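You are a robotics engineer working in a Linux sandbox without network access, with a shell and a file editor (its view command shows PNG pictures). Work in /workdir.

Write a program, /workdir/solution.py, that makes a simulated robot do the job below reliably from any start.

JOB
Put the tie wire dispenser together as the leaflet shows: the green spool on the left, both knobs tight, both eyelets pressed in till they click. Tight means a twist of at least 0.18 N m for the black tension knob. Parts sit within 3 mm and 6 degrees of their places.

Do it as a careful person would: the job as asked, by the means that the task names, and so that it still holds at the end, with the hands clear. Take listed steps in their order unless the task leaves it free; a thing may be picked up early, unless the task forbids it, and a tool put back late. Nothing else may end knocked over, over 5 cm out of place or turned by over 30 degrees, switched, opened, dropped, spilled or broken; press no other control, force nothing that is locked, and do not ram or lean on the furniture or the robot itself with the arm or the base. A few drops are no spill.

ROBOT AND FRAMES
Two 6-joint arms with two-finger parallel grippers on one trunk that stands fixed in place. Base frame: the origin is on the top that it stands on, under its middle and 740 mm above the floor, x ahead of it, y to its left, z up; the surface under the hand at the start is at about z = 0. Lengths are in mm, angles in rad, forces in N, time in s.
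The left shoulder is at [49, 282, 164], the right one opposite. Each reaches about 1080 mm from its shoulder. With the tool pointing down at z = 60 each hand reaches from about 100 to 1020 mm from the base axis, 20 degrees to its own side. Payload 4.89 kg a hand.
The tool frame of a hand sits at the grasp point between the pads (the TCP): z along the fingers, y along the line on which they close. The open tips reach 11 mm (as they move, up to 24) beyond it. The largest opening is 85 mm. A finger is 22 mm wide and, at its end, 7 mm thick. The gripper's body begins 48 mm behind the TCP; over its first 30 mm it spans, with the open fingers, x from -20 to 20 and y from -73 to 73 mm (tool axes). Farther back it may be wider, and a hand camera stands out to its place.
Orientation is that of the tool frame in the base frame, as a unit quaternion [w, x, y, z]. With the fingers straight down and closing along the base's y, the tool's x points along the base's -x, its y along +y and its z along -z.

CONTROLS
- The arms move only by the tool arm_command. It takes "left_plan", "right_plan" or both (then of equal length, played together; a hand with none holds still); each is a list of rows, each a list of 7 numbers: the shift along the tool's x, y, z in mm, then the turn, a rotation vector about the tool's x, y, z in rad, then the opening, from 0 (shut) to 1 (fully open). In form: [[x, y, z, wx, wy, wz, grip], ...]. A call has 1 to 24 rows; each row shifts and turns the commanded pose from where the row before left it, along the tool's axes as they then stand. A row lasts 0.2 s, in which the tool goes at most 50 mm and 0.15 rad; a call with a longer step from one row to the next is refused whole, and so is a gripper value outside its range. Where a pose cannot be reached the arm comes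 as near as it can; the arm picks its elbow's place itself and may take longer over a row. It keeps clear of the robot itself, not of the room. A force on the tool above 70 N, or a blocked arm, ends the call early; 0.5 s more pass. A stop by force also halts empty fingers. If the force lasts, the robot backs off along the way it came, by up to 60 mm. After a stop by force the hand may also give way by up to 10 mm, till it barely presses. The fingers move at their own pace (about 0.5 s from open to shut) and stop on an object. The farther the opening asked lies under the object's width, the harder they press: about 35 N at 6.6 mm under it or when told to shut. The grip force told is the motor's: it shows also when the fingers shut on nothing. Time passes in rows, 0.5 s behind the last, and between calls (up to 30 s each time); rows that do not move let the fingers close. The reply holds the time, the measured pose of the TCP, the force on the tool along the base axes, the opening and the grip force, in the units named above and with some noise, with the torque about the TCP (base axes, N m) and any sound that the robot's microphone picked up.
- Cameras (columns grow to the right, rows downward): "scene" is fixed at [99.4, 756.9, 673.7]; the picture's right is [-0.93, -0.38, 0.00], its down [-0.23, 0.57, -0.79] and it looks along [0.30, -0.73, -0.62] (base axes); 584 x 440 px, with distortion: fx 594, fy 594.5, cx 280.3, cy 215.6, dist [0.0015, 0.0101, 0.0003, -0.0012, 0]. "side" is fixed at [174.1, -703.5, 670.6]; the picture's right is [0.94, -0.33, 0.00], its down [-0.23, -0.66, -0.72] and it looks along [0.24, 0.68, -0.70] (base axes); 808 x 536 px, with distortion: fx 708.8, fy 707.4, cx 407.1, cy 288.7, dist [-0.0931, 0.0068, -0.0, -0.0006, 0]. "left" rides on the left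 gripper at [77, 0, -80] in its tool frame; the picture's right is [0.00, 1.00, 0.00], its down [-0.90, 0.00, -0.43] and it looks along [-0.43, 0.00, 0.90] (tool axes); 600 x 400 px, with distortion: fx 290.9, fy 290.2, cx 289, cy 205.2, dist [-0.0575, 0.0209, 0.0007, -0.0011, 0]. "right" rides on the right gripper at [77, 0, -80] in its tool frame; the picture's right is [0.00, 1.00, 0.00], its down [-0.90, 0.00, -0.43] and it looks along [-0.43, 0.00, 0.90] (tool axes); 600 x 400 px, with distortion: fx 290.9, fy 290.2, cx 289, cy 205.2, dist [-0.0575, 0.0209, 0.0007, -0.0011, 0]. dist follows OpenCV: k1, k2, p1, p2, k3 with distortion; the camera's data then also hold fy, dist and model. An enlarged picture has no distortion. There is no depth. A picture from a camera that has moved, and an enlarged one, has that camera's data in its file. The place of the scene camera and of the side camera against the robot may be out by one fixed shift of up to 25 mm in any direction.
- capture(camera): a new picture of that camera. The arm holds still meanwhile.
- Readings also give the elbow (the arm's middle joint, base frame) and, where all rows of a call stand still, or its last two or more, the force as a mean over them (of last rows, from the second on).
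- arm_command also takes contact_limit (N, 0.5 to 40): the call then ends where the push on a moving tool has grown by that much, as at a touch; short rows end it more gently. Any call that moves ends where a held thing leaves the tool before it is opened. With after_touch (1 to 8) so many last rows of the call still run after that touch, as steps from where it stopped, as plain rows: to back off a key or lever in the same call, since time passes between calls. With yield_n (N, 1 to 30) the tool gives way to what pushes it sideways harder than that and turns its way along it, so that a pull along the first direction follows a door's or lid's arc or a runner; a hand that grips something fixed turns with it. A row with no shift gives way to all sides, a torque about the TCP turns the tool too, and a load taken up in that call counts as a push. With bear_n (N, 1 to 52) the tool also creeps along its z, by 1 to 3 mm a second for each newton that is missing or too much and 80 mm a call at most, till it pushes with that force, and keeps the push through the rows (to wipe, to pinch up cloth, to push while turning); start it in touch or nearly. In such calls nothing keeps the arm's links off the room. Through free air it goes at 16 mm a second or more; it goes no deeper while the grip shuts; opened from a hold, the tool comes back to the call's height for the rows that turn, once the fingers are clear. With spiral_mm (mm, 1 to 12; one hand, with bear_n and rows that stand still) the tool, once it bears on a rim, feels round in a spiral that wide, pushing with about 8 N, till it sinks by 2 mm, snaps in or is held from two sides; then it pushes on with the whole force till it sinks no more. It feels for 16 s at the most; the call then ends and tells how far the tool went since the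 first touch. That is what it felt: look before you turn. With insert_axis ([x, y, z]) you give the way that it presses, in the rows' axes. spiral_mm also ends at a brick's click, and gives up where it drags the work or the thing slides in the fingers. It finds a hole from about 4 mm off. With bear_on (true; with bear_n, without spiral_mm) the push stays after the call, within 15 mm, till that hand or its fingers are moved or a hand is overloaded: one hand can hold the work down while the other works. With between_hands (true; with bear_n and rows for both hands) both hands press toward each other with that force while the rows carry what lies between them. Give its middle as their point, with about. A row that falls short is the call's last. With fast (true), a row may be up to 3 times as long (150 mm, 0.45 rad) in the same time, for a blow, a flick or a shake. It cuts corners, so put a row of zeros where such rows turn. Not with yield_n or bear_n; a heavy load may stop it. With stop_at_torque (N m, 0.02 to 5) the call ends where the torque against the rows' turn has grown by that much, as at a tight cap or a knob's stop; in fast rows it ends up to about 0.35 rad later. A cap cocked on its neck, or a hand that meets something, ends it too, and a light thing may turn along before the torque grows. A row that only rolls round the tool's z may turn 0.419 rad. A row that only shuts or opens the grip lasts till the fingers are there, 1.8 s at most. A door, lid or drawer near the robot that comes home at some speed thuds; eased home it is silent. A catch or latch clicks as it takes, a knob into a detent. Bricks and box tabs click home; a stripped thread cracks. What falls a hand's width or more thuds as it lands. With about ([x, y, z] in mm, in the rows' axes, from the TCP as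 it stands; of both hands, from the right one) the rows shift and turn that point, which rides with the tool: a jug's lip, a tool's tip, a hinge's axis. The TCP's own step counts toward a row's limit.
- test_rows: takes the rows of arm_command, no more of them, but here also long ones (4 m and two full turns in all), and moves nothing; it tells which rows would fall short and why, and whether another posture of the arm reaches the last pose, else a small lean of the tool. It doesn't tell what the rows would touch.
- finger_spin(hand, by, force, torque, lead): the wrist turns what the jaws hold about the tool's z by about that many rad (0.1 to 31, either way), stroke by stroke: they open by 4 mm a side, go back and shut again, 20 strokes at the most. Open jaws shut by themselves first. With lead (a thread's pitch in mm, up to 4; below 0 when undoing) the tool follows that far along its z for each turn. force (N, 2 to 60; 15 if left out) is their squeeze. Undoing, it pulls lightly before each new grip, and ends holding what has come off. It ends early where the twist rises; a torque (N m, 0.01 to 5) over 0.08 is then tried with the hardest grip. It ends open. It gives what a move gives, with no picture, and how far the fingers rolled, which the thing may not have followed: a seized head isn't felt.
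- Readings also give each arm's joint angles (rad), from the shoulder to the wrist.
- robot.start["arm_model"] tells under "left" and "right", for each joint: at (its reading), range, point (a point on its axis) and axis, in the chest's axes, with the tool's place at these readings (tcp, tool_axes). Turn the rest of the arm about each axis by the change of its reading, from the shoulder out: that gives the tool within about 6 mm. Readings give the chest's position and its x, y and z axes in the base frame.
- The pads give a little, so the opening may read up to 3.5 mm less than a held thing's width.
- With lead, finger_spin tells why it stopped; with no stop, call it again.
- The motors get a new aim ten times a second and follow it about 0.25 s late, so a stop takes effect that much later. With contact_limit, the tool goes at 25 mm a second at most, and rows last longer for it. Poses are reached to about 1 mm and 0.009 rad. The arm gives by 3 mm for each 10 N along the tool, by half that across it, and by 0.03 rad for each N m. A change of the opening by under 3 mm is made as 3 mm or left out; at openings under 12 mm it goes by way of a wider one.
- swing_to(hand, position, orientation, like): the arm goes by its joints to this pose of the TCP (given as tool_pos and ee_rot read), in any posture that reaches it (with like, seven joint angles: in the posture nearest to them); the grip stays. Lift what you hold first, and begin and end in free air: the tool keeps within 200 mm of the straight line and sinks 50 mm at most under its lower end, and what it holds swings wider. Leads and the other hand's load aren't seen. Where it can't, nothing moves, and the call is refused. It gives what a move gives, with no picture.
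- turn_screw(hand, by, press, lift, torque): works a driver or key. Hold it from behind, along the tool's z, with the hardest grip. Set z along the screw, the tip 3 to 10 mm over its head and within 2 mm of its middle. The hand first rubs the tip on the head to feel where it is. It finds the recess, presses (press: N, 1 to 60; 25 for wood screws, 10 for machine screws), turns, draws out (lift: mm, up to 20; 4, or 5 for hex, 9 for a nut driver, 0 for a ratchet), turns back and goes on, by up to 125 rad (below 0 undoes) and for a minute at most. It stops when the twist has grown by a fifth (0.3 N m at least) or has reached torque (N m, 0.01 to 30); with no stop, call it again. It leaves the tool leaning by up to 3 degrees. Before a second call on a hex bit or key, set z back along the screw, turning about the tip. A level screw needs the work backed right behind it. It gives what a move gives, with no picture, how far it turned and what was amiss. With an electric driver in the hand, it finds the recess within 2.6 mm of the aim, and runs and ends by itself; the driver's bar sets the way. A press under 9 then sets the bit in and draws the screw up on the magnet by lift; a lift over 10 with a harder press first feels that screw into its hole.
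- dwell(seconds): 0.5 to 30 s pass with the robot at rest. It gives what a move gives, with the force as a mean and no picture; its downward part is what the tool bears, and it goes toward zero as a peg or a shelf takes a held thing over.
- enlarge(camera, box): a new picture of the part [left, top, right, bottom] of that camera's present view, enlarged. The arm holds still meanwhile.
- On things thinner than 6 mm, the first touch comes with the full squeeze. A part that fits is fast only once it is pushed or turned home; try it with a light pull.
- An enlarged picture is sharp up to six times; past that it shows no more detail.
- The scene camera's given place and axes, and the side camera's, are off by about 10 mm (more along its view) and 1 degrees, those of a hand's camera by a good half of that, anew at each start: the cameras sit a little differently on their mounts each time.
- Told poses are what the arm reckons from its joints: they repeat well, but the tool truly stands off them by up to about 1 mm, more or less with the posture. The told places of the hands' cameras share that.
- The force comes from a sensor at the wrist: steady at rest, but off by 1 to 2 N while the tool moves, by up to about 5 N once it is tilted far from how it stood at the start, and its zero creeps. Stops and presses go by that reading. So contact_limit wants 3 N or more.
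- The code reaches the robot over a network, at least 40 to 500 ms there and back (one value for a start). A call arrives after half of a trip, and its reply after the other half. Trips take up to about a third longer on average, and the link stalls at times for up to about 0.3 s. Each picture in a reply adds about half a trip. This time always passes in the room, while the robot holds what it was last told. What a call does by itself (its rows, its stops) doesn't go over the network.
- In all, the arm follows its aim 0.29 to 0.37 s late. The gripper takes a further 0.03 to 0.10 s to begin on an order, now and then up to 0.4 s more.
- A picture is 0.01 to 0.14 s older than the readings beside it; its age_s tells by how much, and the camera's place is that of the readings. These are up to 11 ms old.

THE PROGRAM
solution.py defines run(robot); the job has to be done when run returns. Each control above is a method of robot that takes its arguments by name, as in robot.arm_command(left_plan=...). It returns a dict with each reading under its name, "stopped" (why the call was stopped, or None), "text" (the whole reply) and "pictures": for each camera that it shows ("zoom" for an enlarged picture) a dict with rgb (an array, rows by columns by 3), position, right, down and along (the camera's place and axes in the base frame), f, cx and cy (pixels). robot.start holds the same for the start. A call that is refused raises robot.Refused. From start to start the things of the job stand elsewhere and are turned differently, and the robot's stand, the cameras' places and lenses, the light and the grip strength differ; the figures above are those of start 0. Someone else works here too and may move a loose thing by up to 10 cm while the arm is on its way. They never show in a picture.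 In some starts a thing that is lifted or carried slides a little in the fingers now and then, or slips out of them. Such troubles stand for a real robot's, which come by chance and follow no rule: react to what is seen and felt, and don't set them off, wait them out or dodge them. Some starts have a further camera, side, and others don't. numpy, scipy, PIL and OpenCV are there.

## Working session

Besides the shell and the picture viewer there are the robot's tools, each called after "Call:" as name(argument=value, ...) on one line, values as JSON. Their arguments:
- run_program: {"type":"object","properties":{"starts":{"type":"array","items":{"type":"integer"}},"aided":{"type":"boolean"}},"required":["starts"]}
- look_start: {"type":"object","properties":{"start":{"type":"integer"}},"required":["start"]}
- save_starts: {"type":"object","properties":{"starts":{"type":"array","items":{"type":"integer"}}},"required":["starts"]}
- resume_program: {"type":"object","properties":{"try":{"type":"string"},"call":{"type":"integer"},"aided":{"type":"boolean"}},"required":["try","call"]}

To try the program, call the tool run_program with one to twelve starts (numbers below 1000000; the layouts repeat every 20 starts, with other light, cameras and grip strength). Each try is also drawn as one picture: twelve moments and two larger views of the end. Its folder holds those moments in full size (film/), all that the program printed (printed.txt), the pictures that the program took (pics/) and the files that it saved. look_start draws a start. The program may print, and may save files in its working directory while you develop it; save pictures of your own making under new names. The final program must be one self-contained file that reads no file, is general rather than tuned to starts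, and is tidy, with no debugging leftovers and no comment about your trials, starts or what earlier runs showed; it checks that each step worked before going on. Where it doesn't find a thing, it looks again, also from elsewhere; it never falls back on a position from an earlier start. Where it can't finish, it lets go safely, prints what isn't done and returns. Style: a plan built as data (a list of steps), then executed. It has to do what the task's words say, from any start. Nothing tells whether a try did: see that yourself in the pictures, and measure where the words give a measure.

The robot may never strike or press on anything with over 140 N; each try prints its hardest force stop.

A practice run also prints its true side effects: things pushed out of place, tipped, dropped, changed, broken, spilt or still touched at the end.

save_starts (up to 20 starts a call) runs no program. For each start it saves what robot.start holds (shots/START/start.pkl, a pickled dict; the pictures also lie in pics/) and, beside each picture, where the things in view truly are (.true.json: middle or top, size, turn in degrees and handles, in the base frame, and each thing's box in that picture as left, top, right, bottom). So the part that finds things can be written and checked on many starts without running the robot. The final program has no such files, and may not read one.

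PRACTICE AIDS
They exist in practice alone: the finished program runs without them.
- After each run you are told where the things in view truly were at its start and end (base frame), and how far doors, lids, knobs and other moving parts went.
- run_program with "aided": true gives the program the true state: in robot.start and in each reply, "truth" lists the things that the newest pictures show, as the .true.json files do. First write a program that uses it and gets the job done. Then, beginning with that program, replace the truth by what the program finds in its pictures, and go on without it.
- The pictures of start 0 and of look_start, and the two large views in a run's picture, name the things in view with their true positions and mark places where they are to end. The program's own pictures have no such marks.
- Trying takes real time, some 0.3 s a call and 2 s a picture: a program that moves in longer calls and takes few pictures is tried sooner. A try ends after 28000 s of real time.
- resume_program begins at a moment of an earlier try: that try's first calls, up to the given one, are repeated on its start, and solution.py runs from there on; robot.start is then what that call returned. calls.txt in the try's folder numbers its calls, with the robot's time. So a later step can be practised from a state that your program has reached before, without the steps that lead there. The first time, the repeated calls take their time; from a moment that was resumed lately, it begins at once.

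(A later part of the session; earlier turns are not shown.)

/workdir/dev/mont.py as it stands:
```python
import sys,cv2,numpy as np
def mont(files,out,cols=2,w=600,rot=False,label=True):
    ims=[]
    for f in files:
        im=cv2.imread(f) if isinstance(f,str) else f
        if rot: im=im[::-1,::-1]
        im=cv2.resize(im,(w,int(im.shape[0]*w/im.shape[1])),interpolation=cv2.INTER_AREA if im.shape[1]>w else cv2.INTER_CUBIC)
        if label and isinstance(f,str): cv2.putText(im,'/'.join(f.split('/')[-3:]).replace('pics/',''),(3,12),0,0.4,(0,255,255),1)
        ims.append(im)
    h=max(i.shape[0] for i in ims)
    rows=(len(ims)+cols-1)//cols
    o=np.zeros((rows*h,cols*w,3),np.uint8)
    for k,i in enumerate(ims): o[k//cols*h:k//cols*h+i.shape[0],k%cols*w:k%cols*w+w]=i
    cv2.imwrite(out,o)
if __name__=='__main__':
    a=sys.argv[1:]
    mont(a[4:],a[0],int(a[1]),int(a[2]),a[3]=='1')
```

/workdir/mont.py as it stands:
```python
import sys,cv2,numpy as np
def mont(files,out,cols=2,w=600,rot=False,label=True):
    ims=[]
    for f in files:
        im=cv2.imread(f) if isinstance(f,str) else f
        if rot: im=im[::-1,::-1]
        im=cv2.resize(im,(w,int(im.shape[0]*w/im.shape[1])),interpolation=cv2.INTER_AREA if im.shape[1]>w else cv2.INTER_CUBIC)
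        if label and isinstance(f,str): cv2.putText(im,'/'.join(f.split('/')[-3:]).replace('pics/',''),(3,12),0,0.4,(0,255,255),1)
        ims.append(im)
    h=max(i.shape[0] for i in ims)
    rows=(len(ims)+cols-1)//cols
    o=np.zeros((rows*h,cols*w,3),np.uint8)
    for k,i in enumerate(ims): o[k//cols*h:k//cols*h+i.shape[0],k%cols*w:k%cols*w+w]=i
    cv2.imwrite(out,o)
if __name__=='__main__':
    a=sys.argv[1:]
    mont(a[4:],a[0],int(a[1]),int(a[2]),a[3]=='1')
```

```bash
cd /workdir && cat src/40_arm.py src/45_planning.py; cat dev/hook.py dev/lim.py dev/ed.py dev/lg.sh mk.sh; ls runs dev
```

```text
# ---------------------------------------------------------------------------
# The arms, and keeping them clear of things
# ---------------------------------------------------------------------------
SHOULDER = np.array([60.0, -420.0, 164.0])      # on the right arm's base axis
UPPER_ARM, FOREARM, WRIST_SIDE, WRIST_AHEAD, TOOL_LENGTH = 425.0, 392.0, 134.0, 100.0, 242.0
JOINT_LOW, JOINT_HIGH = np.array([(-1.7, 2.4), (-1.4, 1.7), (0.4, 2.775), (-1.0, 4.5), (0.4, 2.74), (-2.95, 2.95)]).T
# From the base to the flange: each link's radius and the number of balls that stand for it.
LINKS = ((85, 3), (75, 4), (55, 8), (62, 3), (45, 8), (48, 3), (48, 3), (46, 3))
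BALL_LINK = np.repeat(np.arange(len(LINKS)), [count for _, count in LINKS])
BALL_SHARE = np.concatenate([np.linspace(0, 1, count) for _, count in LINKS])[:, None]
BALL_RADIUS = np.array(LINKS)[BALL_LINK, 0]
JOINT_CAP = 14.0                                # by how much a joint's housing stands out of its ball
FINGER_MARGIN, HAND_MARGIN, LINK_MARGIN, TRAVEL_SLACK = 1.2, 5.0, 10.0, 15.0
ROW_SHIFT, ROW_TURN, ROW_ROLL = 45.0, 0.135, 0.41


class Arm:
    """An arm's kinematics, elbow up. The last joint counts as a roll about the tool's z."""

    def __init__(self, side):
        self.side, self.mirror = side, np.array([1.0, -side, 1.0])

    def mirrored(self, pose):
        return Pose(pose.p * self.mirror, pose.R * self.mirror * self.mirror[:, None])

    def joints(self, pose, leeway=0.0):
        """The joint angles that give the pose; None if it is out of reach."""
        pose = self.mirrored(pose)
        wrist = pose.p - TOOL_LENGTH * pose.z - SHOULDER
        radius = np.hypot(wrist[0], wrist[1])
        if radius < WRIST_SIDE + 20 - 100 * min(leeway, 0.1):
            return None
        swing = np.arctan2(wrist[1], wrist[0]) - np.arcsin(WRIST_SIDE / radius)
        out = np.array([np.cos(swing), np.sin(swing), 0])
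        bend = np.arccos(np.clip(pose.z[1] * out[0] - pose.z[0] * out[1], -1, 1))
        lean = np.arctan2(-pose.z @ out, -pose.z[2])
        ahead = np.cos(lean) * out - np.sin(lean) * UP
        a, b = (wrist - WRIST_AHEAD * ahead) @ out, wrist[2] - WRIST_AHEAD * ahead[2]
        elbow = np.arccos(np.clip((a * a + b * b - UPPER_ARM ** 2 - FOREARM ** 2) / (2 * UPPER_ARM * FOREARM), -1, 1))
        lift = np.arctan2(a, b) - np.arctan2(FOREARM * np.sin(elbow), UPPER_ARM + FOREARM * np.cos(elbow))
        roll = np.arctan2(ahead @ pose.R[:, 1], -ahead @ pose.R[:, 0])
        q = np.array([swing, lift, elbow, lift + elbow - lean, bend, -self.side * roll])
        return q if np.all((q > JOINT_LOW - leeway) & (q < JOINT_HIGH + leeway)) else None

    def chain(self, q):
        """The tool's pose at these joint angles, and the middles of the balls that stand for the links."""
        out, aside = np.array([(np.cos(q[0]), np.sin(q[0]), 0), (-np.sin(q[0]), np.cos(q[0]), 0)])
        upper, fore, raised = (np.sin(a) * out + np.cos(a) * UP for a in (q[1], q[1] + q[2], q[1] + q[2] - q[3]))
        ahead = np.cross(aside, raised)
        z = np.cos(q[4]) * aside - np.sin(q[4]) * raised
        axes = np.column_stack([-ahead, np.cross(ahead, z), z]) @ rot(UP * -self.side * q[5])
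        nodes = SHOULDER + np.cumsum([-120 * UP, 120 * UP, 138 * aside, UPPER_ARM * upper, -131 * aside,
                                      FOREARM * fore, 127 * aside, WRIST_AHEAD * ahead, 100 * z], axis=0)
        balls = nodes[BALL_LINK] * (1 - BALL_SHARE) + nodes[BALL_LINK + 1] * BALL_SHARE
        return self.mirrored(Pose(nodes[-2] + TOOL_LENGTH * z, axes)), balls * self.mirror


def hand_at(pose, opening, load=None):
    """Fingers, hand and what they hold, as things."""
    bodies = [Thing(fingers(round(opening)), pose), Thing(HAND, pose)]
    return bodies + ([load.moved(pose @ load.pose)] if load else [])


def straight(start, goal, step=ROW_SHIFT, turn=ROW_TURN):
    """Poses on the straight way to the goal, a row apart."""
    distance, bend = start.gap(goal)
    count = int(max(distance / step, bend / turn)) + 1
    return [start.toward(goal, (i + 1) / count) for i in range(count)]


class Space:
    """What an arm has to keep clear of: things, itself, the balls of the other arm, and poses that are barred."""

    def __init__(self, arm, things, other_balls, barred=()):
        self.arm, self.things, self.other_balls, self.barred = arm, things, other_balls, barred

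    def slack(self, pose, opening, load=None, leeway=0.0):
        """How much room the arm has beyond its margins, up to TRAVEL_SLACK."""
        q = self.arm.joints(pose, leeway)
        if q is None or any(np.all(np.less(pose.gap(barred), (15, 0.3))) for barred in self.barred):
            return -np.inf
        balls = self.arm.chain(q)[1]
        moving, wrist, trunk = BALL_LINK >= 2, BALL_LINK >= 6, BALL_LINK <= 2
        between = norm(balls[:, None] - np.vstack([balls, self.other_balls])) - BALL_RADIUS[:, None]
        between -= np.tile(BALL_RADIUS, 2)
        gaps = [between[moving, len(balls):].min(), between[wrist, :trunk.sum()].min()]
        gaps += [(thing.distance(balls[moving], 100) - BALL_RADIUS[moving]).min() - JOINT_CAP for thing in self.things]
        near = np.concatenate([BALL_LINK <= 4, BALL_LINK >= 0])
        centres, radii = np.vstack([balls, self.other_balls])[near], np.tile(BALL_RADIUS, 2)[near]
        bodies = hand_at(pose, opening, load)
        gaps += [(body.distance(centres, 110) - radii).min() for body in bodies]
        return min(TRAVEL_SLACK, min(gaps) - LINK_MARGIN,
                   *(body.gap(thing, TRAVEL_SLACK + margin + 1) - margin
                     for body, margin in zip(bodies, (FINGER_MARGIN, HAND_MARGIN, 0)) for thing in self.things))

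    def swing(self, start, goal):
        """Poses, a row apart, by which the joints turn evenly from start to goal; None if either is out of reach."""
        first, last = self.arm.joints(start, 0.1), self.arm.joints(goal, 0.1)
        if first is None or last is None:
            return None
        shares = np.linspace(0, 1, 13)
        poses = [self.arm.chain(first + (last - first) * share)[0] for share in shares]
        rows = np.cumsum([0] + [np.max(np.divide(a.gap(b), (0.9 * ROW_SHIFT, 0.95 * ROW_TURN))) + 1e-6
                                for a, b in zip(poses, poses[1:])])
        return [self.arm.chain(first + (last - first) * share)[0]
                for share in np.interp(np.linspace(0, rows[-1], int(rows[-1]) + 2), rows, shares)]

    def routes(self, start, goal, opening, load):
        """Clear ways to the goal, the lowest first: up, across and down."""
        def slack(pose):
            return self.slack(pose, opening, load, 0.1)

        @lru_cache(None)
        def climb(pose, level):
            """Poses from this one to the level, straight up or else slanting away from the arm's base."""
            rise, least = level - pose.p[2], min(slack(pose), 0) - 1
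            if rise <= 0:
                return [pose]
            outward = unit((pose.p - SHOULDER * self.arm.mirror) * [1, 1, 0])
            legs = (straight(pose, pose.shifted(rise * (UP + slant * outward)), 30) for slant in (0, 0.5, 1.2))
            return next(([pose] + leg for leg in legs if all(slack(p) > least for p in leg)), None)

        levels = [level for level in range(60, 480, 35) if level > min(start.p[2], goal.p[2]) + 15]
        tightest = max(min(0, slack(start), slack(goal)) - 2, -15)
        for wanted, level in itertools.product((TRAVEL_SLACK, 5, tightest), [0] + levels):
            up, down = climb(start, level), climb(goal, level)
            across = up and down and self.swing(up[-1], down[-1])
            if across and all(slack(pose) >= wanted for pose in down[-1:] + across):
                yield up[1:] + across[1:] + down[-2::-1]


# ---------------------------------------------------------------------------
# Choosing grips and poses
# ---------------------------------------------------------------------------
MAX_LEAN = np.radians(62)       # of the tool from straight down
APPROACH = 60.0                 # from where the hand takes its last look to where it grips
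YAWS = np.arange(24) * np.pi / 12
NEXT_FACE = {"bottom": "side", "side": "top"}


@dataclass(frozen=True, eq=False)
class Grip:
    """A way to hold a part: from which face, tilted by how much about the closing line, and the part in the tool."""
    face: str
    tilt: float
    width: float
    held: Pose
    cost: float

    def tool(self, part_pose):
        return part_pose @ self.held.inverse()


@dataclass(eq=False)
class Goal:
    """Poses, any of which will do for a part; how high over them it comes free, and how far it may be dropped."""
    poses: list
    entry: float
    drop: float
    roll: float = None      # of the wrist, if one is wished


OTHER_HAND, ELSEWHERE = Goal([], 0, 0), Goal([], 0, 0)


@dataclass(eq=False)
class Placing:
    """A pose chosen from a goal, and how high over it the part is let go."""
    pose: Pose
    drop: float
    cost: float


@dataclass(eq=False)
class Pick:
    """How a hand takes a part, and where it brings it."""
    hand: object
    part: Thing
    grip: Grip
    opening: float
    goal: Goal
    cost: float


def grips_across(face, frame, width, height, tilt, sideways, depths, cost=0.0):
    """Grips, the best first, on a body whose height runs along the frame's z and whose width along its y."""
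    axes = downward(0, tilt).T
    touching = np.linspace(-height / 2, height / 2, 41)[:, None] * axes[:, 2]
    errors = np.array([(0.7, 0, 0), (-0.7, 0, 0), (0, 0, 0.7)])[:, None]
    grips = []
    for x, depth in itertools.product(sideways, depths):
        points = touching + [x, 0, -depth] + errors
        on_pad = (np.abs(points[..., 0]) < PAD_HALF) & (points[..., 2] < 0) & (points[..., 2] > -PAD_LENGTH)
        cover = on_pad.mean(1).min() * height
        if cover > max(3.8, 0.3 * height):
            thinness = max(0, 1 - cover / min(0.8 * height, 26)) + 0.4 * max(0, 1 - (depth + cover * abs(np.cos(tilt)) / 2) / 6)
            grips.append(Grip(face, tilt, width, Pose([x, 0, tip(width) - depth], axes) @ frame.inverse(),
                              cost + 3 * thinness + 0.02 * abs(x) + 0.005 * depth))
    return sorted(grips, key=lambda grip: grip.cost)


@lru_cache(None)
def grip_families(kind):
    """All grips on a kind of part, grouped by how the part is turned in the tool."""
    if kind is BRIDGE:
        faces = [("top", 0, 22, 8), ("side", 1, 8, 22), ("side", -1, 8, 22), ("bottom", 2, 22, 8)]
        families = [grips_across(face, Pose([0, station, 0], rot(Y_AXIS * quarters * np.pi / 2) @ rot(UP * np.pi / 2)),
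                                 width, height, tilt, [0], (8, 6, 4, 2.5, 1, -1), (station / 40) ** 2)
                    for face, quarters, width, height in faces for station in (0, -25, 25, -45, 45)
                    for tilt in np.radians([0, -20, 20, -40, 40])]
    else:
        flush = kind.height / 2 - 1.5
        families = [grips_across("top", Pose(), kind.width, kind.height, np.radians(degrees),
                                 (0, -4, 4, -6.5, 6.5, -8.5, 8.5) if degrees else [0],
                                 (12, 7, 2, -4, -9) if kind.shape is SPOOL else
                                 flush + np.array([0, -1, -2, -3] + [1.5, 3, 5] * (degrees != 0)))
                    for degrees in range(-165, 181, 15) if abs(degrees) <= 90 or not kind.reversible]
    return [family for family in families if family]


def same_placements(part):
    """The poses that the part's symmetry makes one and the same."""
    if part.kind is BRIDGE:
        return [part.pose @ Pose(R=rot(UP * yaw)) for yaw in (0, np.pi)]
    axis = part.pose.z
    axes = rot(UP * np.arctan2(axis[1], axis[0])) @ rot(Y_AXIS * angle(axis, UP))
    flips = (0, np.pi) if part.kind.reversible else (0,)
    return [Pose(part.pose.p, axes @ rot(Y_AXIS * flip) @ rot(UP * yaw)) for flip in flips for yaw in YAWS]


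def awkwardness(arm, tool, roll=0.0):
    """A cost for how the arm stands at this pose; infinite where it can't."""
    lean = np.arccos(np.clip(-tool.z[2], -1, 1))
    q = arm.joints(tool) if lean < MAX_LEAN else None
    if q is None:
        return np.inf
    return 1.5 * lean ** 2 + 0.08 * (q[5] - roll) ** 2 + 8 * max(0, q[2] - 2.65) + 3 * max(0, abs(q[0]) - 1.1)


def cheapest(options, work_out):
    """The cheapest result of work_out over (least cost, *arguments) options, trying as few as it can."""
    best = None
    for least, *arguments in sorted(options, key=lambda option: option[0]):
        if least > (best.cost - 0.05 if best else 1e3):
            break
        result = work_out(least, *arguments)
        if result and (best is None or result.cost < best.cost):
            best = result
    return best


def plan_placing(space, grip, goal):
    """The best way to bring a part, so held, straight down to the goal; None if there is none."""
    def slack(pose, rise):
        tool = grip.tool(pose).shifted(UP * rise)
        return min(space.slack(tool, opening) for opening in (grip.width, grip.width + 14))

    def work_out(cost, pose):
        if any(slack(pose, rise) < 0 for rise in np.linspace(goal.drop, goal.entry + 30, 4)):
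            return None
        return Placing(pose, goal.drop, cost + 0.15 * max(0, 6 - slack(pose, goal.drop + 6)))

    weight = 1 if goal.roll is None else 5
    best = cheapest([(weight * awkwardness(space.arm, grip.tool(pose), goal.roll or 0), pose) for pose in goal.poses],
                    work_out)
    while best and best.drop > 0 and slack(best.pose, max(best.drop - 3, 0)) >= 0:
        best.drop = max(best.drop - 3, 0)
    return best


def fingertip_gaps(space, tools, openings, spread):
    """For each pose of the tool, the least gap of its fingertips if they come down that far off to any side."""
    tips = np.vstack([shape.points[shape.points[:, 2] > tip(opening) - 7]
                      for opening in openings for shape in [fingers(round(opening))]])
    points = np.array([tool.world(tips) for tool in tools])[:, None]
    points = points + spread * np.array([X_AXIS, -X_AXIS, Y_AXIS, -Y_AXIS])[:, None]
    return np.min([thing.distance(points, 5).min((1, 2)) for thing in space.things
                   if thing.distance(tools[0].p[None], 90)[0] < 90] + [np.full(len(tools), 5)], axis=0)


def clear_grips(space, part, family):
    """Grips of a family for which there is room, the best first, with the opening to come in with and the cost."""
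    tools = [grip.tool(part.pose) for grip in family]
    if space.slack(tools[0].shifted(-tools[0].z * 20), family[0].width, None, 0.05) < -12:
        return
    options, failures = [], 0
    for play, spread, cost in ((18, 5, 0), (14, 1.5, 0.8), (8, 0.5, 2)):
        opening = family[0].width + play
        gaps = fingertip_gaps(space, tools, (family[0].width, opening), spread)
        options += [(grip.cost + cost, grip, tool, opening)
                    for grip, tool, gap in zip(family, tools, gaps) if gap >= FINGER_MARGIN]
    for cost, grip, tool, opening in sorted(options, key=lambda option: option[0]):
        if (min(body.gap(part, 3) for body in hand_at(tool, opening)) > 2.5 and space.slack(tool, grip.width) >= 0
                and all(space.slack(tool.shifted(-tool.z * back), opening) >= 0 for back in (0, 20, 40, APPROACH))
                and space.slack(tool.shifted(UP * 40), grip.width) >= 0):
            yield grip, opening, cost
        elif (failures := failures + 1) == 6:
            return


def plan_pick(spaces, part, goals_for):
    """The best way for one of the hands to take the part; None if there is none.

    spaces gives each hand's space and cost; goals_for(grip) where a grip could bring the part, and at what cost.
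    """
    @lru_cache(None)
    def can_reach(hand, grip, goal):
        if goal is OTHER_HAND:
            return passing_grip(grip)
        return goal is ELSEWHERE or plan_placing(spaces[hand][0], grip, goal)

    def work_out(least, hand, family, pose, goal):
        for grip, opening, cost in itertools.islice(clear_grips(spaces[hand][0], part.moved(pose), family), 8):
            if can_reach(hand, grip, goal):
                return Pick(hand, part.moved(pose), grip, opening, goal, least - family[0].cost + cost)
        return None

    options = []
    for family, pose in itertools.product(grip_families(part.kind), same_placements(part)):
        for hand, (space, hand_cost) in spaces.items():
            least = hand_cost + family[0].cost + awkwardness(space.arm, family[0].tool(pose))
            options += [(least + cost, hand, family, pose, goal) for goal, cost in goals_for(family[0])]
    return cheapest(options, work_out)


def lies_open(space, part):
    """Whether the hand could come at a round part, so placed, from within 45 degrees of its axis."""
    axis = part.pose.z
    for axis in (axis, -axis) if part.kind.reversible else (axis,):
        yaw, lean = np.arctan2(axis[1], axis[0]), np.clip(angle(axis, UP) - np.pi / 4, 0, MAX_LEAN)
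        for axes in (downward(yaw, lean), downward(yaw + np.pi, -lean)):
            tool = Pose(part.pose.p, axes)
            if all(space.slack(tool.shifted(-tool.z * back), part.kind.width) > 5 for back in (50, APPROACH + 30)):
                return True
    return False


def passing_grip(giving):
    """The grip in which the other hand can take the bridge over, with the bridge in that hand; None if none."""
    giver = hand_at(giving.held.inverse(), giving.width + 12)
    options = []
    for family in grip_families(BRIDGE):
        if family[0].tilt == 0 and family[0].face == NEXT_FACE.get(giving.face):
            for yaw in (0, np.pi):
                grip = replace(family[0], held=family[0].held @ Pose(R=rot(UP * yaw)))
                tool = grip.held.inverse()
                if all(a.gap(b, 8) > 6 for back in (0, 30) for opening in (grip.width, grip.width + 18)
                       for a in hand_at(tool.shifted(-tool.z * back), opening) for b in giver):
                    options.append(grip)
    return min(options, key=lambda grip: grip.cost, default=None)


def plan_passing(giver_space, taker_space, giving, taking):
    """A pose in the air at which both hands can hold the bridge; None if there is none."""
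    level = turn_onto(unit(giving.held.inverse().z + taking.held.inverse().z), -UP)
    poses = [Pose([x, y, 250], rot(UP * yaw) @ level) for x in (300, 370) for y in (-150, 0, 150) for yaw in YAWS]

    def work_out(cost, pose):
        given, taken = giving.tool(pose), taking.tool(pose)
        load = part_at(BRIDGE, giving.held)
        giver_balls = giver_space.arm.chain(giver_space.arm.joints(given))[1]
        shared = Space(taker_space.arm, taker_space.things, giver_balls)
        if all(giver_space.slack(given.shifted(-given.z * back), 40, load) >= TRAVEL_SLACK
               and shared.slack(taken.shifted(-taken.z * back), 40) >= 5 for back in (0, APPROACH + 20)):
            return Placing(pose, 0, cost)
        return None

    return cheapest([(awkwardness(giver_space.arm, giving.tool(pose)) + awkwardness(taker_space.arm, taking.tool(pose)),
                      pose) for pose in poses], work_out)


def aimed(point, distance, axes):
    """The pose of the tool, with these axes, whose camera looks at the point from that distance."""
    return Pose(point - axes @ (CAMERA.p + CAMERA.z * distance), axes)


def plan_look(space, present, target, distance, earlier):
    """A nearby pose from which the camera sees the target, and from another side than in the earlier views."""
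    def work_out(cost, tool):
        eye = tool.world(CAMERA.p)
        if space.slack(tool, MAX_OPENING) < TRAVEL_SLACK:
            return None
        hidden = np.any([thing.hides(target.points, eye, -2) for thing in space.things], axis=0).mean()
        return Placing(tool, 0, cost + 8 * hidden)

    point, now = target.pose.p, space.arm.joints(present, 0.1)
    options = []
    for yaw, pitch, farther in itertools.product(YAWS[::2], (-0.25, 0, 0.25, CAMERA_PITCH, 0.7), (0, 90)):
        tool = aimed(point, distance + farther, downward(yaw, pitch))
        q = space.arm.joints(tool)
        parallax = min([angle(tool.R @ CAMERA.z, point - view.camera.p) for view in earlier] + [0.58])
        if q is not None and parallax > 0.2:
            options.append((np.abs(q - (q if now is None else now)).sum() + awkwardness(space.arm, tool)
                            + farther / 30 + 25 * (0.58 - parallax), tool))
    best = cheapest(options, work_out)
    return best and best.pose


# ======== development hook ========
import pickle as _pk, time as _tm, traceback as _tb, os as _os, io as _io, builtins as _bi
np.set_printoptions(precision=1,suppress=True,linewidth=220)
_G=globals(); _S={'n':0,'call':0,'t':0,'depth':0,'truth':[],'f':None,'ind':0}
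def _log(*a):
    if _S['f'] is None: _S['f']=open('log.txt','w')
    _bi.print('%6.1f'%_S['t'],' '*_S['ind'],*a,file=_S['f'],flush=True)
def print(*a): _log('PRINT',*a); _bi.print('%.0f'%_S['t'],*a)
def _d(x):
    if isinstance(x,Pose): return '%s z%s'%(x.p,np.array2string(x.z,precision=3))
    if isinstance(x,Thing): return '<%s %s>'%(x.kind.name if x.kind else 'thing',_d(x.pose))
    if isinstance(x,Hand): return x.name
    if isinstance(x,Seat): return '<seat %s %+d>'%(x.kind.name,x.pose.p[1])
    if isinstance(x,Kind): return x.name
    if isinstance(x,Grip): return '<%s tau %.0f held %s>'%(x.face,np.degrees(x.tilt),_d(x.held))
    if isinstance(x,Goal): return 'OTHER' if x is OTHER_HAND else 'ELSEWHERE' if x is ELSEWHERE else '<goal %s>'%x.poses[0].p
    if isinstance(x,Pick): return '<pick %s %s open %.0f %s cost %.1f>'%(x.hand.name,_d(x.grip),x.opening,_d(x.goal),x.cost)
    if isinstance(x,Placing): return '<placing %s drop %.0f>'%(x.pose.p,x.drop)
    if isinstance(x,View): return 'view'
    if isinstance(x,(list,tuple)): return '[%s]'%', '.join(map(_d,x)) if len(x)<4 else '[%d]'%len(x)
    if isinstance(x,float): return '%.2f'%x
    return str(x)[:60]
class _P(_pk.Pickler):
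    def persistent_id(s,o):
        if isinstance(o,Kind): return ('K',KINDS.index(o))
        if isinstance(o,Shape):
            for i,k in enumerate(KINDS):
                if o is k.shape: return ('S',i)
            for n in ('FOOT','BOARD','HAND'):
                if o is _G[n]: return ('G',n)
            return ('N',o.rods.tolist(),o.boxes.reshape(-1,6).tolist(),o.spacing)
        if isinstance(o,View):
            p=dict(o.picture); p['rgb']=cv2.imencode('.png',p['rgb'])[1]
            return ('V',p,(o.mount.p,o.mount.R),o.reference,o.screens,getattr(o,'tool',None))
        if isinstance(o,Thing): return ('T',o.shape,o.pose,o.kind)
        if isinstance(o,Pose): return ('P',o.p.tolist(),o.R.tolist())
_vi=View.__init__
def _init(s,picture,mount=Pose(),reference=(0,0,0),screens=()):
    _vi(s,picture,mount,reference,screens); s.picture,s.mount,s.reference=picture,mount,reference
View.__init__=_init
def _draw(v,things,text):
    im=(255*(v.picture['rgb'][...,::-1]/255.)**.7).astype(np.uint8).copy()
    for t,c in things:
        for u in v.outline(t)[1]: cv2.circle(im,tuple((u*16).astype(int)),18,c,-1,cv2.LINE_AA,4)
    cv2.putText(im,text,(4,24),0,.7,(0,255,255),2); return im
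def _true(t):
    if not t.kind: return ''
    c=t.middle; L=[x for x in _S['truth'] if t.kind.name.split()[-1] in x['name'] and 'centre' in x]
    if not L: return ''
    x=min(L,key=lambda x:norm(np.array(x['centre'])-c)); return 'err %s tilt %.0f/%s'%(c-x['centre'],np.degrees(angle(t.pose.z,UP)),x.get('tilt'))
def _vision(name):
    f=_G[name]
    def g(*a,**k):
        _S['depth']+=1; t0=_tm.process_time()
        try: r=f(*a,**k)
        finally: _S['depth']-=1
        if _S['depth']==0:
            _S['n']+=1; n=_S['n']; views=a[1] if isinstance(a[1],list) else [a[1]]; g0=a[0][0] if isinstance(a[0],list) else a[0]
            t=r[0] if isinstance(r,tuple) else r
            _log('#%03d'%n,name,_d(g0),'->',_d(t),*(['m',' '.join('%.2f'%v.match(t) for v in views),_true(t)] if t else []),_d(r[1]) if isinstance(r,tuple) else '','%.1fs'%(_tm.process_time()-t0))
            b=_io.BytesIO(); _P(b).dump((name,a,k,r,_S['truth'])); open('v%03d.pkl'%n,'wb').write(b.getvalue())
            cv2.imwrite('v%03d.jpg'%n,_draw(views[-1],[(t,(0,255,0))] if t else [(g0,(0,0,255))],'%d %s %s'%(n,name,g0.kind.name if g0.kind else '')))
        return r
    _G[name]=g
for _n in ('recognise','refit','fit_held','calibrate'): _vision(_n)
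def _trace(cls,name):
    f=getattr(cls,name)
    def g(s,*a,**k):
        _log('>',name,*map(_d,a)); _S['ind']+=1
        try: r=f(s,*a,**k)
        except Exception as e: _log('!',type(e).__name__,e); raise
        finally: _S['ind']-=1
        if r is not None: _log('<',name,_d(r))
        return r
    setattr(cls,name,g)
for _c in (Bench,Fitter):
    for _n,_f in list(vars(_c).items()):
        if callable(_f) and _n not in ('__init__','other','mounted','things','space','look','missing','go_to','park','seat_goal','free_spots','staging_goals','as_held','follow_leads','look_closely'): _trace(_c,_n)
class _Robot:
    def __init__(s,r): s._r=r; s.start=r.start; s.Refused=r.Refused
    def __getattr__(s,n):
        f=getattr(s._r,n)
        def g(**k):
            _S['call']+=1
            try: r=f(**k)
            except s.Refused as e: _log('c%d'%_S['call'],n,'REFUSED',e); raise
            _S['t']=r.get('time',_S['t']); _S['truth']=r.get('truth') or _S['truth']
            h='left' if 'left_plan' in k or k.get('hand')=='left' else 'right'; o={a:b for a,b in k.items() if 'plan' not in a}
            if n=='test_rows':
                if 'short' in r['text']: _log('c%d'%_S['call'],r['text'][:200])
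            elif n!='enlarge':
                _log('c%d'%_S['call'],h[0].upper(),len(k.get(h+'_plan',[])) or n,o or '',np.array(r[h+'_tool_pos']),'F',np.array(r[h+'_ft_force']),'Tz %.3f'%r[h+'_ft_torque'][2],'w',r[h+'_grip_width'],'g',r[h+'_grip_force'],'j6 %.2f'%r[h+'_joint angles'][-1],r.get('heard') or '',r.get('stopped') or '',
                     r['text'].split('\n')[0][:300] if n!='arm_command' or 'spiral_mm' in k else '')
            if _S['t']>_LIMIT: raise SystemExit
            return r
        return g
_LIMIT=2500; _run=run
def run(robot):
    try: _run(_Robot(robot))
    except SystemExit: print('dev time limit')
    except Exception: _log(_tb.format_exc()); _bi.print(_tb.format_exc()[-900:])
_LIMIT=1000
ATTEMPTS=3
_co=carry_out
def carry_out(f,step,t):
    if not _co(f,step,t):
        print('SKIPPING',step.name); _co(f,Step('let go',Fitter.recover),t)
    return True
def sub(f,a,b,n=1):
    p='src/'+f if not f.startswith('dev') else f
    import glob
    p=glob.glob(p+'*')[0]
    s=open(p).read()
    assert s.count(a)>=1,('missing',f,a[:60])
    assert n==0 or s.count(a)==n,('count',f,s.count(a),a[:60])
    open(p,'w').write(s.replace(a,b))
def between(f,a,b,new):
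    import glob
    p=glob.glob('src/'+f+'*')[0]; s=open(p).read(); i=s.index(a); j=s.index(b,i) if b else len(s)
    open(p,'w').write(s[:i]+new+s[j:])
#!/bin/sh
# usage: lg.sh run t0 t1
awk -v a=$2 -v b=$3 '$1+0>=a && $1+0<=b' runs/$1/log.txt | grep -v -E "> (travel|measure_load|measure_dispenser|carry|plan_fetch|pick_up|fetch|let_go)|< (measure_disp|carry|pick_up|fetch|measure_load)" | sed -E 's/stopped in row ([0-9]+) \([a-z]+ hand\): /STOP\1 /; s/the commanded pose.*//; s/the force on the tool changed.*/touch/; s/ +/ /g; s/\[ /[/g; s/ z\[-?0\. -?0\. 1\. ?\]//g; s/contact_limit/CL/; s/Tz -?0\.0[0-4]0 //' | cut -c1-${4:-200}
#!/bin/sh
cd /workdir; cat src/*.py "$@" > solution.py; python -c "import solution" && wc -l solution.py
dev:
base.py
c1.py
c2.py
c3.py
c4.py
c5.py
c6.py
c7.py
c8.py
c9.py
cal.pkl
cal.py
cal0.pkl
cal1.pkl
cal2.py
e1.py
e2.py
e3.py
e4.py
e5.py
e6.py
e7.py
ed.py
fits.pkl
hook.py
k1.py
ld.py
lg.sh
lib0.py
lim.py
m.py
mont.py
p1.py
p2.py
q1.py
q2.py
q3.py
q4.py
q5.py
q6.py
q7.py
r1.py
r2.py
r3.py
r4.py
reach.pkl
reachF.pkl
show.py
t.py
v0.py
w1.py

runs:
002_start0
003_start0
004_start0
005_start0
006_start0
007_start3
008_start20
008_start22
008_start27
008_start29
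008_start31
008_start34
009_start10
009_start19
009_start3
009_start6
010_start0
010_start3
011_start1
011_start19
011_start3
012_start3
013_start0
013_start1
013_start11
013_start19
013_start2
013_start7
014_start0
014_start1
014_start4
```

```bash
cd /workdir && grep -n "tighten" runs/014_start0/log.txt | head; dev/lg.sh 014_start0 295 440 210 | head -120
```

```text
413: 324.2  > tighten <seat tension knob +48>
 295.1 c238 R 9 [328.1 -161. 103.8] F [0. 0.3 1. ] w 50.5 g 0.0 j6 0.06 
 295.1 #061 refit <tension knob [328.2 -161.6 24.7]> -> <tension knob [328.3 -161.3 24.7]> m 0.89 err [0.3 -0.3 0.2] tilt 0/0 0.0s
 296.4 c240 R 2 [328.5 -160.9 68.6] F [0.3 0.1 1.1] w 50.5 g 0.0 j6 0.06 
 298.3 c241 R 6 {'CL': 6.0} [328.6 -161.1 43.8] F [-0.1 -0.3 0.2] w 50.5 g 0.0 j6 0.06 
 299.4 c242 R 1 [328.5 -161.1 43.9] F [-0.2 -0.1 0.6] w 32.0 g 33.5 j6 0.06 
 301.3 c243 R 6 {'CL': 6.5} [328.6 -161. 68.3] F [0.3 0.7 0.1] w 32.0 g 33.7 j6 0.06 
 301.3 > put_in right <seat tension knob +48>
 301.3 > hover right <goal [401.9 78.4 111.6]>
 307.7 c245 R 24 [379.9 28.6 156.8] F [0.8 -0.6 0.4] w 32.0 g 33.1 j6 -2.27 
 309.4 c246 R 5 [377.5 70.2 154.4] F [0.3 -0.4 -0.6] w 32.0 g 33.3 j6 -2.70 
 309.4 < hover <placing [401.9 78.4 111.6] drop 0>
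 309.4 #062 fit_held <tension knob [377.5 69.8 135.1] z[-0.003 0.004 1. ]> -> <tension knob [377.8 69.6 134.7] z[-0.016 -0.001 1. ]> m 0.91 err [-0.2 -0.4 -0.8] tilt 1/1 0.2s
 309.4 #063 refit <thing [375. 30. 14.3]> -> <thing [375.5 30.1 14.3]> m 0.66 0.2s
 311.3 c249 R 2 [403.4 78.7 153.7] F [-0.2 0.2 0.3] w 32.0 g 33.4 j6 -2.73 
 312.2 c250 R 1 [402.9 78.6 143.1] F [0.6 -0.6 0.5] w 32.0 g 32.8 j6 -2.73 
 313.4 c251 R 4 {'CL': 5.5} [402.1 78.2 138.2] F [0.1 -0.2 1.6] w 32.0 g 33.3 j6 -2.73 STOP3 touch
 313.4 > start_thread right
 315.4 c252 R 5 {'bear_n': 4.5} [402.1 78.3 137.9] F [-3.6 -1.6 3.6] Tz 0.050 w 32.0 g 32.9 j6 -1.13 
 317.2 c253 R 5 {'bear_n': 4.5} [402. 78.1 137.6] F [-0.3 -0.6 3.8] Tz 0.060 w 32.0 g 32.7 j6 0.48 
 319.0 c254 R 5 {'bear_n': 4.5} [402. 78.1 137.3] F [-0.6 -1.2 3.1] Tz 0.060 w 32.0 g 33.2 j6 2.08 
 320.7 c255 R 5 [402. 78.1 137.3] F [0.9 -0.7 -6. ] w 32.0 g 33.3 j6 2.08 
 321.6 c256 R 1 [402. 78.1 137.3] F [0. -1.7 -0.6] w 32.0 g 33.0 j6 2.08 
 322.7 c257 R 1 [402. 78.1 137.3] F [0.3 -1.4 0. ] w 43.5 g 0.1 j6 2.08 
 324.2 c258 R 4 [402.1 78.1 190.6] F [-0.3 -0.4 0.4] w 43.5 g 0.0 j6 2.08 
 324.2 > confirm right <seat tension knob +48>
 324.2 #064 refit <tension knob [403.1 78. 115.8]> -> <tension knob [402.8 78. 117.5]> m 0.89 err [0.8 -0. -0.1] tilt 0/0 0.0s
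 324.2 > tighten <seat tension knob +48>
 324.2 > stand_over <seat tension knob +48> -2.80 43.60 75
 330.8 c261 R 24 [402.5 78.3 188.7] F [0.5 -0.2 0.1] w 43.5 g 0.0 j6 -1.00 
 334.5 c262 R 15 [402.5 78.4 186.5] F [0. -0.6 0.5] w 43.5 g 0.0 j6 -2.80 
 334.5 #065 refit <thing [375.5 30.1 14.3]> -> <thing [376.2 30.7 14.4]> m 0.75 0.2s
 334.5 < stand_over [right, [403.8 78.5 111.9] z[0. 0. -1.]]
 336.0 c264 R 2 [403.1 78.6 154.6] F [-0.5 -0.5 0.8] w 43.5 g 0.1 j6 -2.80 
 337.7 c265 R 5 {'CL': 6.0} [403.1 78.8 132.9] F [1.3 -0.3 0.1] w 43.5 g 0.0 j6 -2.80 
 338.8 c266 R 2 [403.2 78.8 133.1] F [0.8 -0.1 0.2] w 43.5 g 0.0 j6 -2.80 
 342.9 c267 R 14 {'stop_at_torque': 0.11} [402.3 79.3 132. ] F [-3.2 0.4 1.9] w 31.2 g 20.3 j6 2.40 
 347.2 c268 R 15 [403.6 78.6 132.2] F [-0.1 -0.3 0. ] w 44.0 g 0.1 j6 -2.81 
 348.3 c269 R 2 [403.6 78.5 132. ] F [0.8 -0.4 0.6] w 44.0 g 0.0 j6 -2.80 
 352.0 c270 R 14 {'stop_at_torque': 0.11} [402.3 79.2 131.6] F [-3.6 0.8 -0.1] w 31.2 g 19.3 j6 2.40 
 355.9 c271 R 15 [403.5 78.7 132.2] F [-0.7 -0.2 0.8] w 43.2 g 0.0 j6 -2.81 
 357.0 c272 R 2 [403.5 78.6 132.2] F [-0.4 -0.2 0.7] w 43.2 g 0.0 j6 -2.80 
 361.9 c273 R 14 {'stop_at_torque': 0.11} [402.4 79.2 131.2] F [-1.9 1.3 0.4] w 31.2 g 19.7 j6 2.40 
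 365.8 c274 R 15 [403.7 78.5 131.7] F [0.1 -0.2 0.5] w 43.2 g 0.1 j6 -2.81 
 366.9 c275 R 2 [403.7 78.4 131.7] F [0.4 -0.3 0.6] w 43.2 g 0.0 j6 -2.81 
 371.0 c276 R 14 {'stop_at_torque': 0.11} [402.4 79.3 130.8] F [-3.5 1.4 0.2] w 31.2 g 19.6 j6 2.40 
 374.9 c277 R 15 [403.4 78.6 131.4] F [0.6 -0.1 0. ] w 43.2 g 0.0 j6 -2.81 
 376.0 c278 R 2 [403.4 78.6 131.4] F [0.3 -0.1 -0.1] w 43.2 g 0.1 j6 -2.80 
 379.8 c279 R 14 {'stop_at_torque': 0.11} [402.3 79.1 130.5] F [-3.3 1.4 -0.5] w 31.2 g 19.4 j6 2.40 
 383.7 c280 R 15 [403.5 78.5 131.1] F [0.5 -0.3 0.9] w 43.2 g 0.2 j6 -2.81 
 384.8 c281 R 2 [403.5 78.5 131. ] F [0.5 -0.1 0.7] w 43.2 g 0.0 j6 -2.81 
 388.5 c282 R 14 {'stop_at_torque': 0.11} [402.2 79.1 130. ] F [-3.4 1.8 0.4] w 31.2 g 20.0 j6 2.40 
 392.4 c283 R 15 [403.5 78.5 130.8] F [0.1 0.1 -0.5] w 43.2 g 0.0 j6 -2.81 
 393.5 c284 R 2 [403.5 78.4 130.8] F [0.2 0.2 -0.4] w 43.2 g 0.0 j6 -2.81 
 397.8 c285 R 24 {'stop_at_torque': 0.11} [402.4 77.3 130.6] F [-0.4 0.5 0. ] Tz -0.070 w 31.2 g 19.8 j6 -1.29 STOP14 the torque grew by the amount asked; 
 399.9 c286 R 6 [404.1 78.8 132.4] F [-0.3 -0.8 -0.1] w 43.2 g 0.1 j6 -2.81 
 401.0 c287 R 2 [404.1 78.8 132.4] F [-0.2 -0.9 0.2] w 43.2 g 0.0 j6 -2.80 
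 405.1 c288 R 24 {'stop_at_torque': 0.26} [403.9 78.8 132.7] F [-0.5 0.5 0.8] Tz -0.190 w 31.5 g 34.5 j6 -2.54 STOP9 the torque grew by the amount asked; 
 406.6 c289 R 3 [404. 78.7 132.6] F [1.1 0.3 0.6] w 43.2 g 0.1 j6 -2.81 
 407.7 c290 R 2 [404. 78.7 132.6] F [0.8 0.1 0.7] w 43.2 g 0.1 j6 -2.80 
 409.2 c291 R 24 {'stop_at_torque': 0.26} [403.3 79. 132.9] F [-0.8 -0.5 0.6] Tz -0.170 w 31.5 g 34.9 j6 -2.79 STOP4 the torque grew by the amount asked; 
 410.7 c292 R 3 [404.4 79.4 132.9] F [0.2 -0.3 -0.4] w 43.5 g 0.0 j6 -2.81 
 411.8 c293 R 2 [404.4 79.4 132.8] F [0.4 -0.5 -0.2] w 43.5 g 0.0 j6 -2.81 
 413.3 c294 R 24 {'stop_at_torque': 0.26} [404.4 79.4 133. ] F [0.1 -0.3 1.1] Tz -0.140 w 31.5 g 33.9 j6 -2.78 STOP4 the torque grew by the amount asked; 
 414.8 c295 R 3 [403.5 79.1 133. ] F [0.2 0.2 -0.1] w 43.5 g 0.0 j6 -2.81 
 415.9 c296 R 2 [403.5 79. 133. ] F [0.5 0.2 0.1] w 43.5 g 0.1 j6 -2.81 
 418.4 c297 R 24 {'stop_at_torque': 0.26} [403.8 79. 133.2] F [1. -0.9 0.8] Tz -0.190 w 31.2 g 34.5 j6 -2.66 STOP6 the torque grew by the amount asked; 
 419.9 c298 R 3 [403.8 79. 133.1] F [0.4 -0.2 0. ] w 44.0 g 0.0 j6 -2.81 
 421.0 c299 R 2 [403.8 79. 133.1] F [0.4 -0.5 0. ] w 44.0 g 0.2 j6 -2.81 
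 422.4 c300 R 24 {'stop_at_torque': 0.26} [403.3 79. 133.3] F [-0.6 -0.1 1.2] Tz -0.160 w 31.5 g 34.3 j6 -2.78 STOP4 the torque grew by the amount asked; 
 423.9 c301 R 3 [404.4 79.2 133.1] F [0.5 0. 0.8] w 43.5 g 0.1 j6 -2.81 
 425.1 c302 R 2 [404.3 79.2 133. ] F [0.4 0.1 0.7] w 43.5 g 0.1 j6 -2.80 
 426.6 c303 R 24 {'stop_at_torque': 0.26} [404.3 79.2 133.2] F [0.2 0.1 1.2] Tz -0.210 w 31.5 g 34.3 j6 -2.76 STOP4 the torque grew by the amount asked; 
 428.1 c304 R 3 [403.3 78.9 133.2] F [0.5 -0.6 -0.3] w 43.5 g 0.0 j6 -2.81 
 429.2 c305 R 2 [403.4 78.9 133.2] F [0.4 -0.5 0. ] w 43.5 g 0.1 j6 -2.81 
 430.6 c306 R 24 {'stop_at_torque': 0.26} [403.3 78.9 133.3] F [0.3 1.1 0. ] Tz -0.220 w 31.5 g 34.7 j6 -2.78 STOP4 the torque grew by the amount asked; 
 432.1 c307 R 3 [404.3 79.2 133.4] F [1.1 -0.8 -0.4] w 43.5 g 0.0 j6 -2.81 
 433.2 c308 R 2 [404.3 79.2 133.3] F [1.3 -1.1 -0.6] w 43.5 g 0.1 j6 -2.81 
 434.7 c309 R 24 {'stop_at_torque': 0.26} [404.3 79.2 133.5] F [0.8 -1.3 1. ] Tz -0.250 w 32.0 g 34.7 j6 -2.78 STOP4 the torque grew by the amount asked; 
 436.2 c310 R 3 [404.2 79.1 133.2] F [-0.1 -0.1 0.4] w 43.5 g 0.0 j6 -2.81 
 437.3 c311 R 2 [404.2 79.1 133.2] F [0. -0.1 0.3] w 43.5 g 0.2 j6 -2.81 
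 438.7 c312 R 24 {'stop_at_torque': 0.26} [404.1 79.2 133.3] F [0.1 -1.3 1.1] Tz -0.250 w 32.0 g 34.5 j6 -2.79 STOP4 the torque grew by the amount asked; 
```

```bash
cd /workdir && cat dev/k1.py | head -80; ls runs/005_start0 runs/006_start0 | head -40; cat runs/006_start0/printed.txt | cut -c1-220 | tail -60
```

```text
exec(open('dev/base.py').read())
for f in runs()[:2]:
    L,T=load(f); E=[]
    for l in L:
        a=Arm(1 if l['hand']=='left' else -1); P=Pose(l['p'],l['R']); q=a.joints(P,.1); r=np.delete(l['q'],2); r[5]*=-a.side
        if q is None: print('none',r); continue
        E.append(np.r_[np.abs(q-r),a.chain(q)[0].gap(P)])
    print(np.max(E,0)*100)
for K in KINDS: print(K.name,len(grip_families(K)),sum(map(len,grip_families(K))))
runs/005_start0:
calls.txt
film
film.png
log.pkl
pics
printed.txt
solution.py

runs/006_start0:
D.pkl
calls.txt
film
film.png
log.pkl
pics
printed.txt
solution.py
```

```bash
cd /workdir && cat dev/p1.py; cat dev/base.py
```

```text
exec(open('dev/base.py').read())
import json
class R: pass
def truth(s):
    th={}
    for f in sorted(glob.glob(f'shots/{s}/pics/*.true.json')):
        for t in json.load(open(f))['things']: th[t['name'],tuple(t['centre'])]=t
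    return list(th.values())
def setpose(h,P):
    q=h.arm.joints(P,.1); r=h.readings; n=h.name
    h.aim=P; r[n+'_tool_pos']=P.p; r[n+'_ee_rot']=np.roll(Rotation.from_matrix(P.R).as_quat(),1); r[n+'_joint angles']=np.insert(q*[1,1,1,1,1,-h.arm.side],2,0)
def world(s,rng):
    robot=R(); robot.start=pickle.load(open(f'shots/{s}/start.pkl','rb')); b=Fitter(robot); T=truth(s)
    B=[t['centre'] for t in T if 'board' in t['name']]; F=np.array(B[0])+[10,0,0] if B else np.array([t['centre'] for t in T if 'leaflet' in t['name']][0])*[1,0,0]-[262,0,0]; b.foot=Thing(FOOT,Pose([F[0],F[1],14])); b.board=Thing(BOARD,b.foot.pose)
    for h in b.hands: h.foot=b.foot; setpose(h,h.aside)
    lf=[t for t in T if 'leaflet' in t['name']][0]
    b.clutter=[Thing(LEAFLET,Pose([lf['centre'][0]-96.5,lf['centre'][1],0],rot(UP*np.radians(lf['yaw']+90))@rot(Y_AXIS*SHEET_LEAN))),
       Thing(Shape(boxes=[(-109,109,-127,127,0,45),(-84,84,-102,102,0,130)],spacing=20),Pose([F[0]-21,F[1]+580,0]))]
    sup=[b.table,b.board]
    for t in T:
        K=kind_of(t)
        if not K: continue
        c=np.array(t['centre'],float); tl=np.radians(t['tilt']%180); best=None
        if K is BRIDGE: cands=[Pose(c,rot(UP*np.radians(t['yaw']+90))@rot(X_AXIS*p)@rot(Y_AXIS*sg*tl)) for sg in(1,-1) for p in (np.arange(-.16,.17,.04) if tl else [0])]; cands=[P@Pose([0,0,25]) for P in cands]
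        else: cands=[Pose(c,rot(UP*a)@rot(Y_AXIS*tl))@Pose([0,0,{KNOB:2.5,EYELET:3.5}.get(K,0)]) for a in YAWS+rng.uniform(0,.26)]; rng.shuffle(cands)
        g=lambda P:min(x.distance(K.shape.points@P.R.T+P.p).min() for x in sup)
        P=max(cands,key=lambda P:round(min(g(P),0)*2))
        if g(P)>-4 or K is BRIDGE: P=P.shifted(UP*(.2-g(P)))
        p=part_at(K,P); b.loose.append(p)
    return b
def go(b,h,goal,tag):
    t0=time.time(); r=next(b.space(h).routes(h.pose,goal,max(h.width,30),h.load),None)
    if r is None: print('      NO ROUTE',tag)
    setpose(h,goal); return len(r or [])
if __name__=='__main__':
  rng=np.random.default_rng(0)
  for s in map(int,sys.argv[1:]):
    b=world(s,rng); tt=time.time(); rows=0
    for st in build_plan():
        if st.action is not Fitter.place: continue
        seat=st.seat; goal=b.seat_goal(seat); t0=time.time()
        part=next((p for p in b.loose if p.kind is seat.kind),None)
        if part is None: print(s,st.name,'absent'); b.filled.append(seat); continue
        for rep in range(3):
            h=b.hands[int(part.pose.p[1]<0)]; setpose(b.other(h),b.other(h).aside); views=[]; h.readings[h.name+'_grip_width']=85
            for i in range(2):
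                P=plan_look(b.space(h,part),h.pose,part,195+part.kind.shape.radius,views)
                if P is None: print(s,st.name,'NO LOOK'); break
                rows+=go(b,h,P,'look'); v=R(); v.camera=P@CAMERA; views.append(v)
            try: pk=b.plan_fetch(part,seat,goal,h)
            except Mishap as e: print(s,st.name,'FAIL',part.pose.p,part.pose.z,round(time.time()-t0,1)); b.loose.remove(part); break
            h2=pk.hand; setpose(b.other(h2),b.other(h2).aside); tool=pk.grip.tool(pk.part.pose); g=pk.grip
            h2.readings[h2.name+'_grip_width']=pk.opening; rows+=go(b,h2,tool.shifted(-tool.z*APPROACH),'pre'); b.loose.remove(part)
            h2.kind,h2.grip=part.kind,g; h2.readings[h2.name+'_grip_width']=g.width; setpose(h2,tool.shifted(UP*40))
            way='direct' if pk.goal is goal else 'pass' if pk.goal is OTHER_HAND else 'ELSEWHERE' if pk.goal is ELSEWHERE else 'stage'
            if pk.goal is OTHER_HAND:
                tk=passing_grip(g); o=b.other(h2); m=plan_passing(b.space(h2,alone=True),b.space(o,alone=True),g,tk)
                if m is None: print('NO MEETING'); break
                rows+=go(b,h2,g.tool(m.pose),'give'); T=tk.tool(m.pose); rows+=go(b,o,T.shifted(-T.z*APPROACH),'take'); way+=' %s st %.0f %.0f'%(m.pose.p,g.held.inverse().p[1],tk.held.inverse().p[1])
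                setpose(o,T); h2.grip=None; setpose(h2,h2.pose.shifted(-h2.pose.z*80)); o.kind,o.grip=BRIDGE,tk; o.readings[o.name+'_grip_width']=22; rows+=go(b,h2,h2.aside,'away'); h2=o
            G=goal if pk.goal is OTHER_HAND else b.as_held(h2) if pk.goal is ELSEWHERE else pk.goal; 
            if G is not goal:
                sp=[b.space(e,alone=True) for e in b.hands]; hd=[p for p in G.poses if any(lies_open(s_,part_at(h2.kind,p)) for s_ in sp)]
                print('   handy',len(hd),'of',len(G.poses))
                if plan_placing(b.space(h2),h2.grip,replace(G,poses=hd)): G=replace(G,poses=hd)
            pl=plan_placing(b.space(h2),h2.grip,G)
            if pl is None: print(s,st.name,'NO PLACING'); h2.grip=None; break
            T=h2.grip.tool(pl.pose); rows+=go(b,h2,T.shifted(UP*(G.entry+16)),'carry'); h2.grip=None
            if pk.cost>1.5 or way!='direct' or time.time()-t0>4: print(s,st.name[:17].ljust(17),part.pose.p.round(),'tilt %d'%np.degrees(angle(part.pose.z,UP)),h2.name[0] if h2 is not h else '',g.face if part.kind is BRIDGE else '','tau %d lean %d'%(np.degrees(g.tilt),np.degrees(angle(tool.z,-UP))),'gc %.1f play %d cost %.1f drop %d'%(g.cost,pk.opening-g.width,pk.cost,pl.drop),way,'%.1fs'%(time.time()-t0))
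            setpose(h2,T.shifted(UP*(G.entry+45)))
            if G is goal: break
            part=part_at(part.kind,pl.pose); b.loose.insert(0,part)
        b.filled.append(seat)
    print(s,'rows',rows,'cpu',round(time.time()-tt))
import pickle,sys,glob,time
sys.path.insert(0,'dev')
from mont import mont
for f in sorted(glob.glob('src/*.py')): exec(compile(open(f).read(),f,'exec'))
np.set_printoptions(precision=2,suppress=True,linewidth=200)
_vi=View.__init__
def _init(s,picture,*a,**k): _vi(s,picture,*a,**k); s.rgb=picture['rgb']
View.__init__=_init
def draw(v,things,text=''):
    im=(255*(v.rgb[...,::-1]/255.)**.7).astype(np.uint8).copy()
    for t in things:
        for u in v.outline(t)[1]: cv2.circle(im,tuple((u*16).astype(int)),22,(0,255,0),-1,cv2.LINE_AA,4)
    cv2.putText(im,text,(4,24),0,.8,(0,255,255),2)
    return im
def runs(): return sorted(glob.glob('runs/*_start*/truth.pkl'))
def load(f): return pickle.load(open(f.replace('truth','log'),'rb')),pickle.load(open(f,'rb'))
CAL=pickle.load(open('dev/cal.pkl','rb'))
def kind_of(t):
    n=t['name']
    for k,K in (('green',GREEN_SPOOL),('bare',BARE_SPOOL),('pad',PAD),('collar',COLLAR),('knob',KNOB),('eyelet',EYELET),('bridge',BRIDGE)):
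        if k in n: return K
def mkview(f,l):
    c=CAL[f,l['hand']]; v=View(l['pic'],Pose(c[2],c[3]),REF.get((f,l['hand']),(0,0,0))); v.screens=[Thing(fingers(round(l['w'])),v.told@CAMERA.inverse())]; v.foot=Thing(FOOT,Pose(c[0],c[1])); return v
def directions(n,low):
    i=np.arange(n); z=1-(1-low)*i/(n-1); a=i*2.39996; r=np.sqrt(1-z*z); return np.stack([r*np.cos(a),r*np.sin(a),z],1)
REF={}
for _f in runs():
    _L,_T=load(_f)
    for _l in _L:
        if _l['tag']=='wide' and (_f,_l['hand']) in CAL: _w=mkview(_f,_l); REF[_f,_l['hand']]=wood_tone(_w,_w.foot)
```

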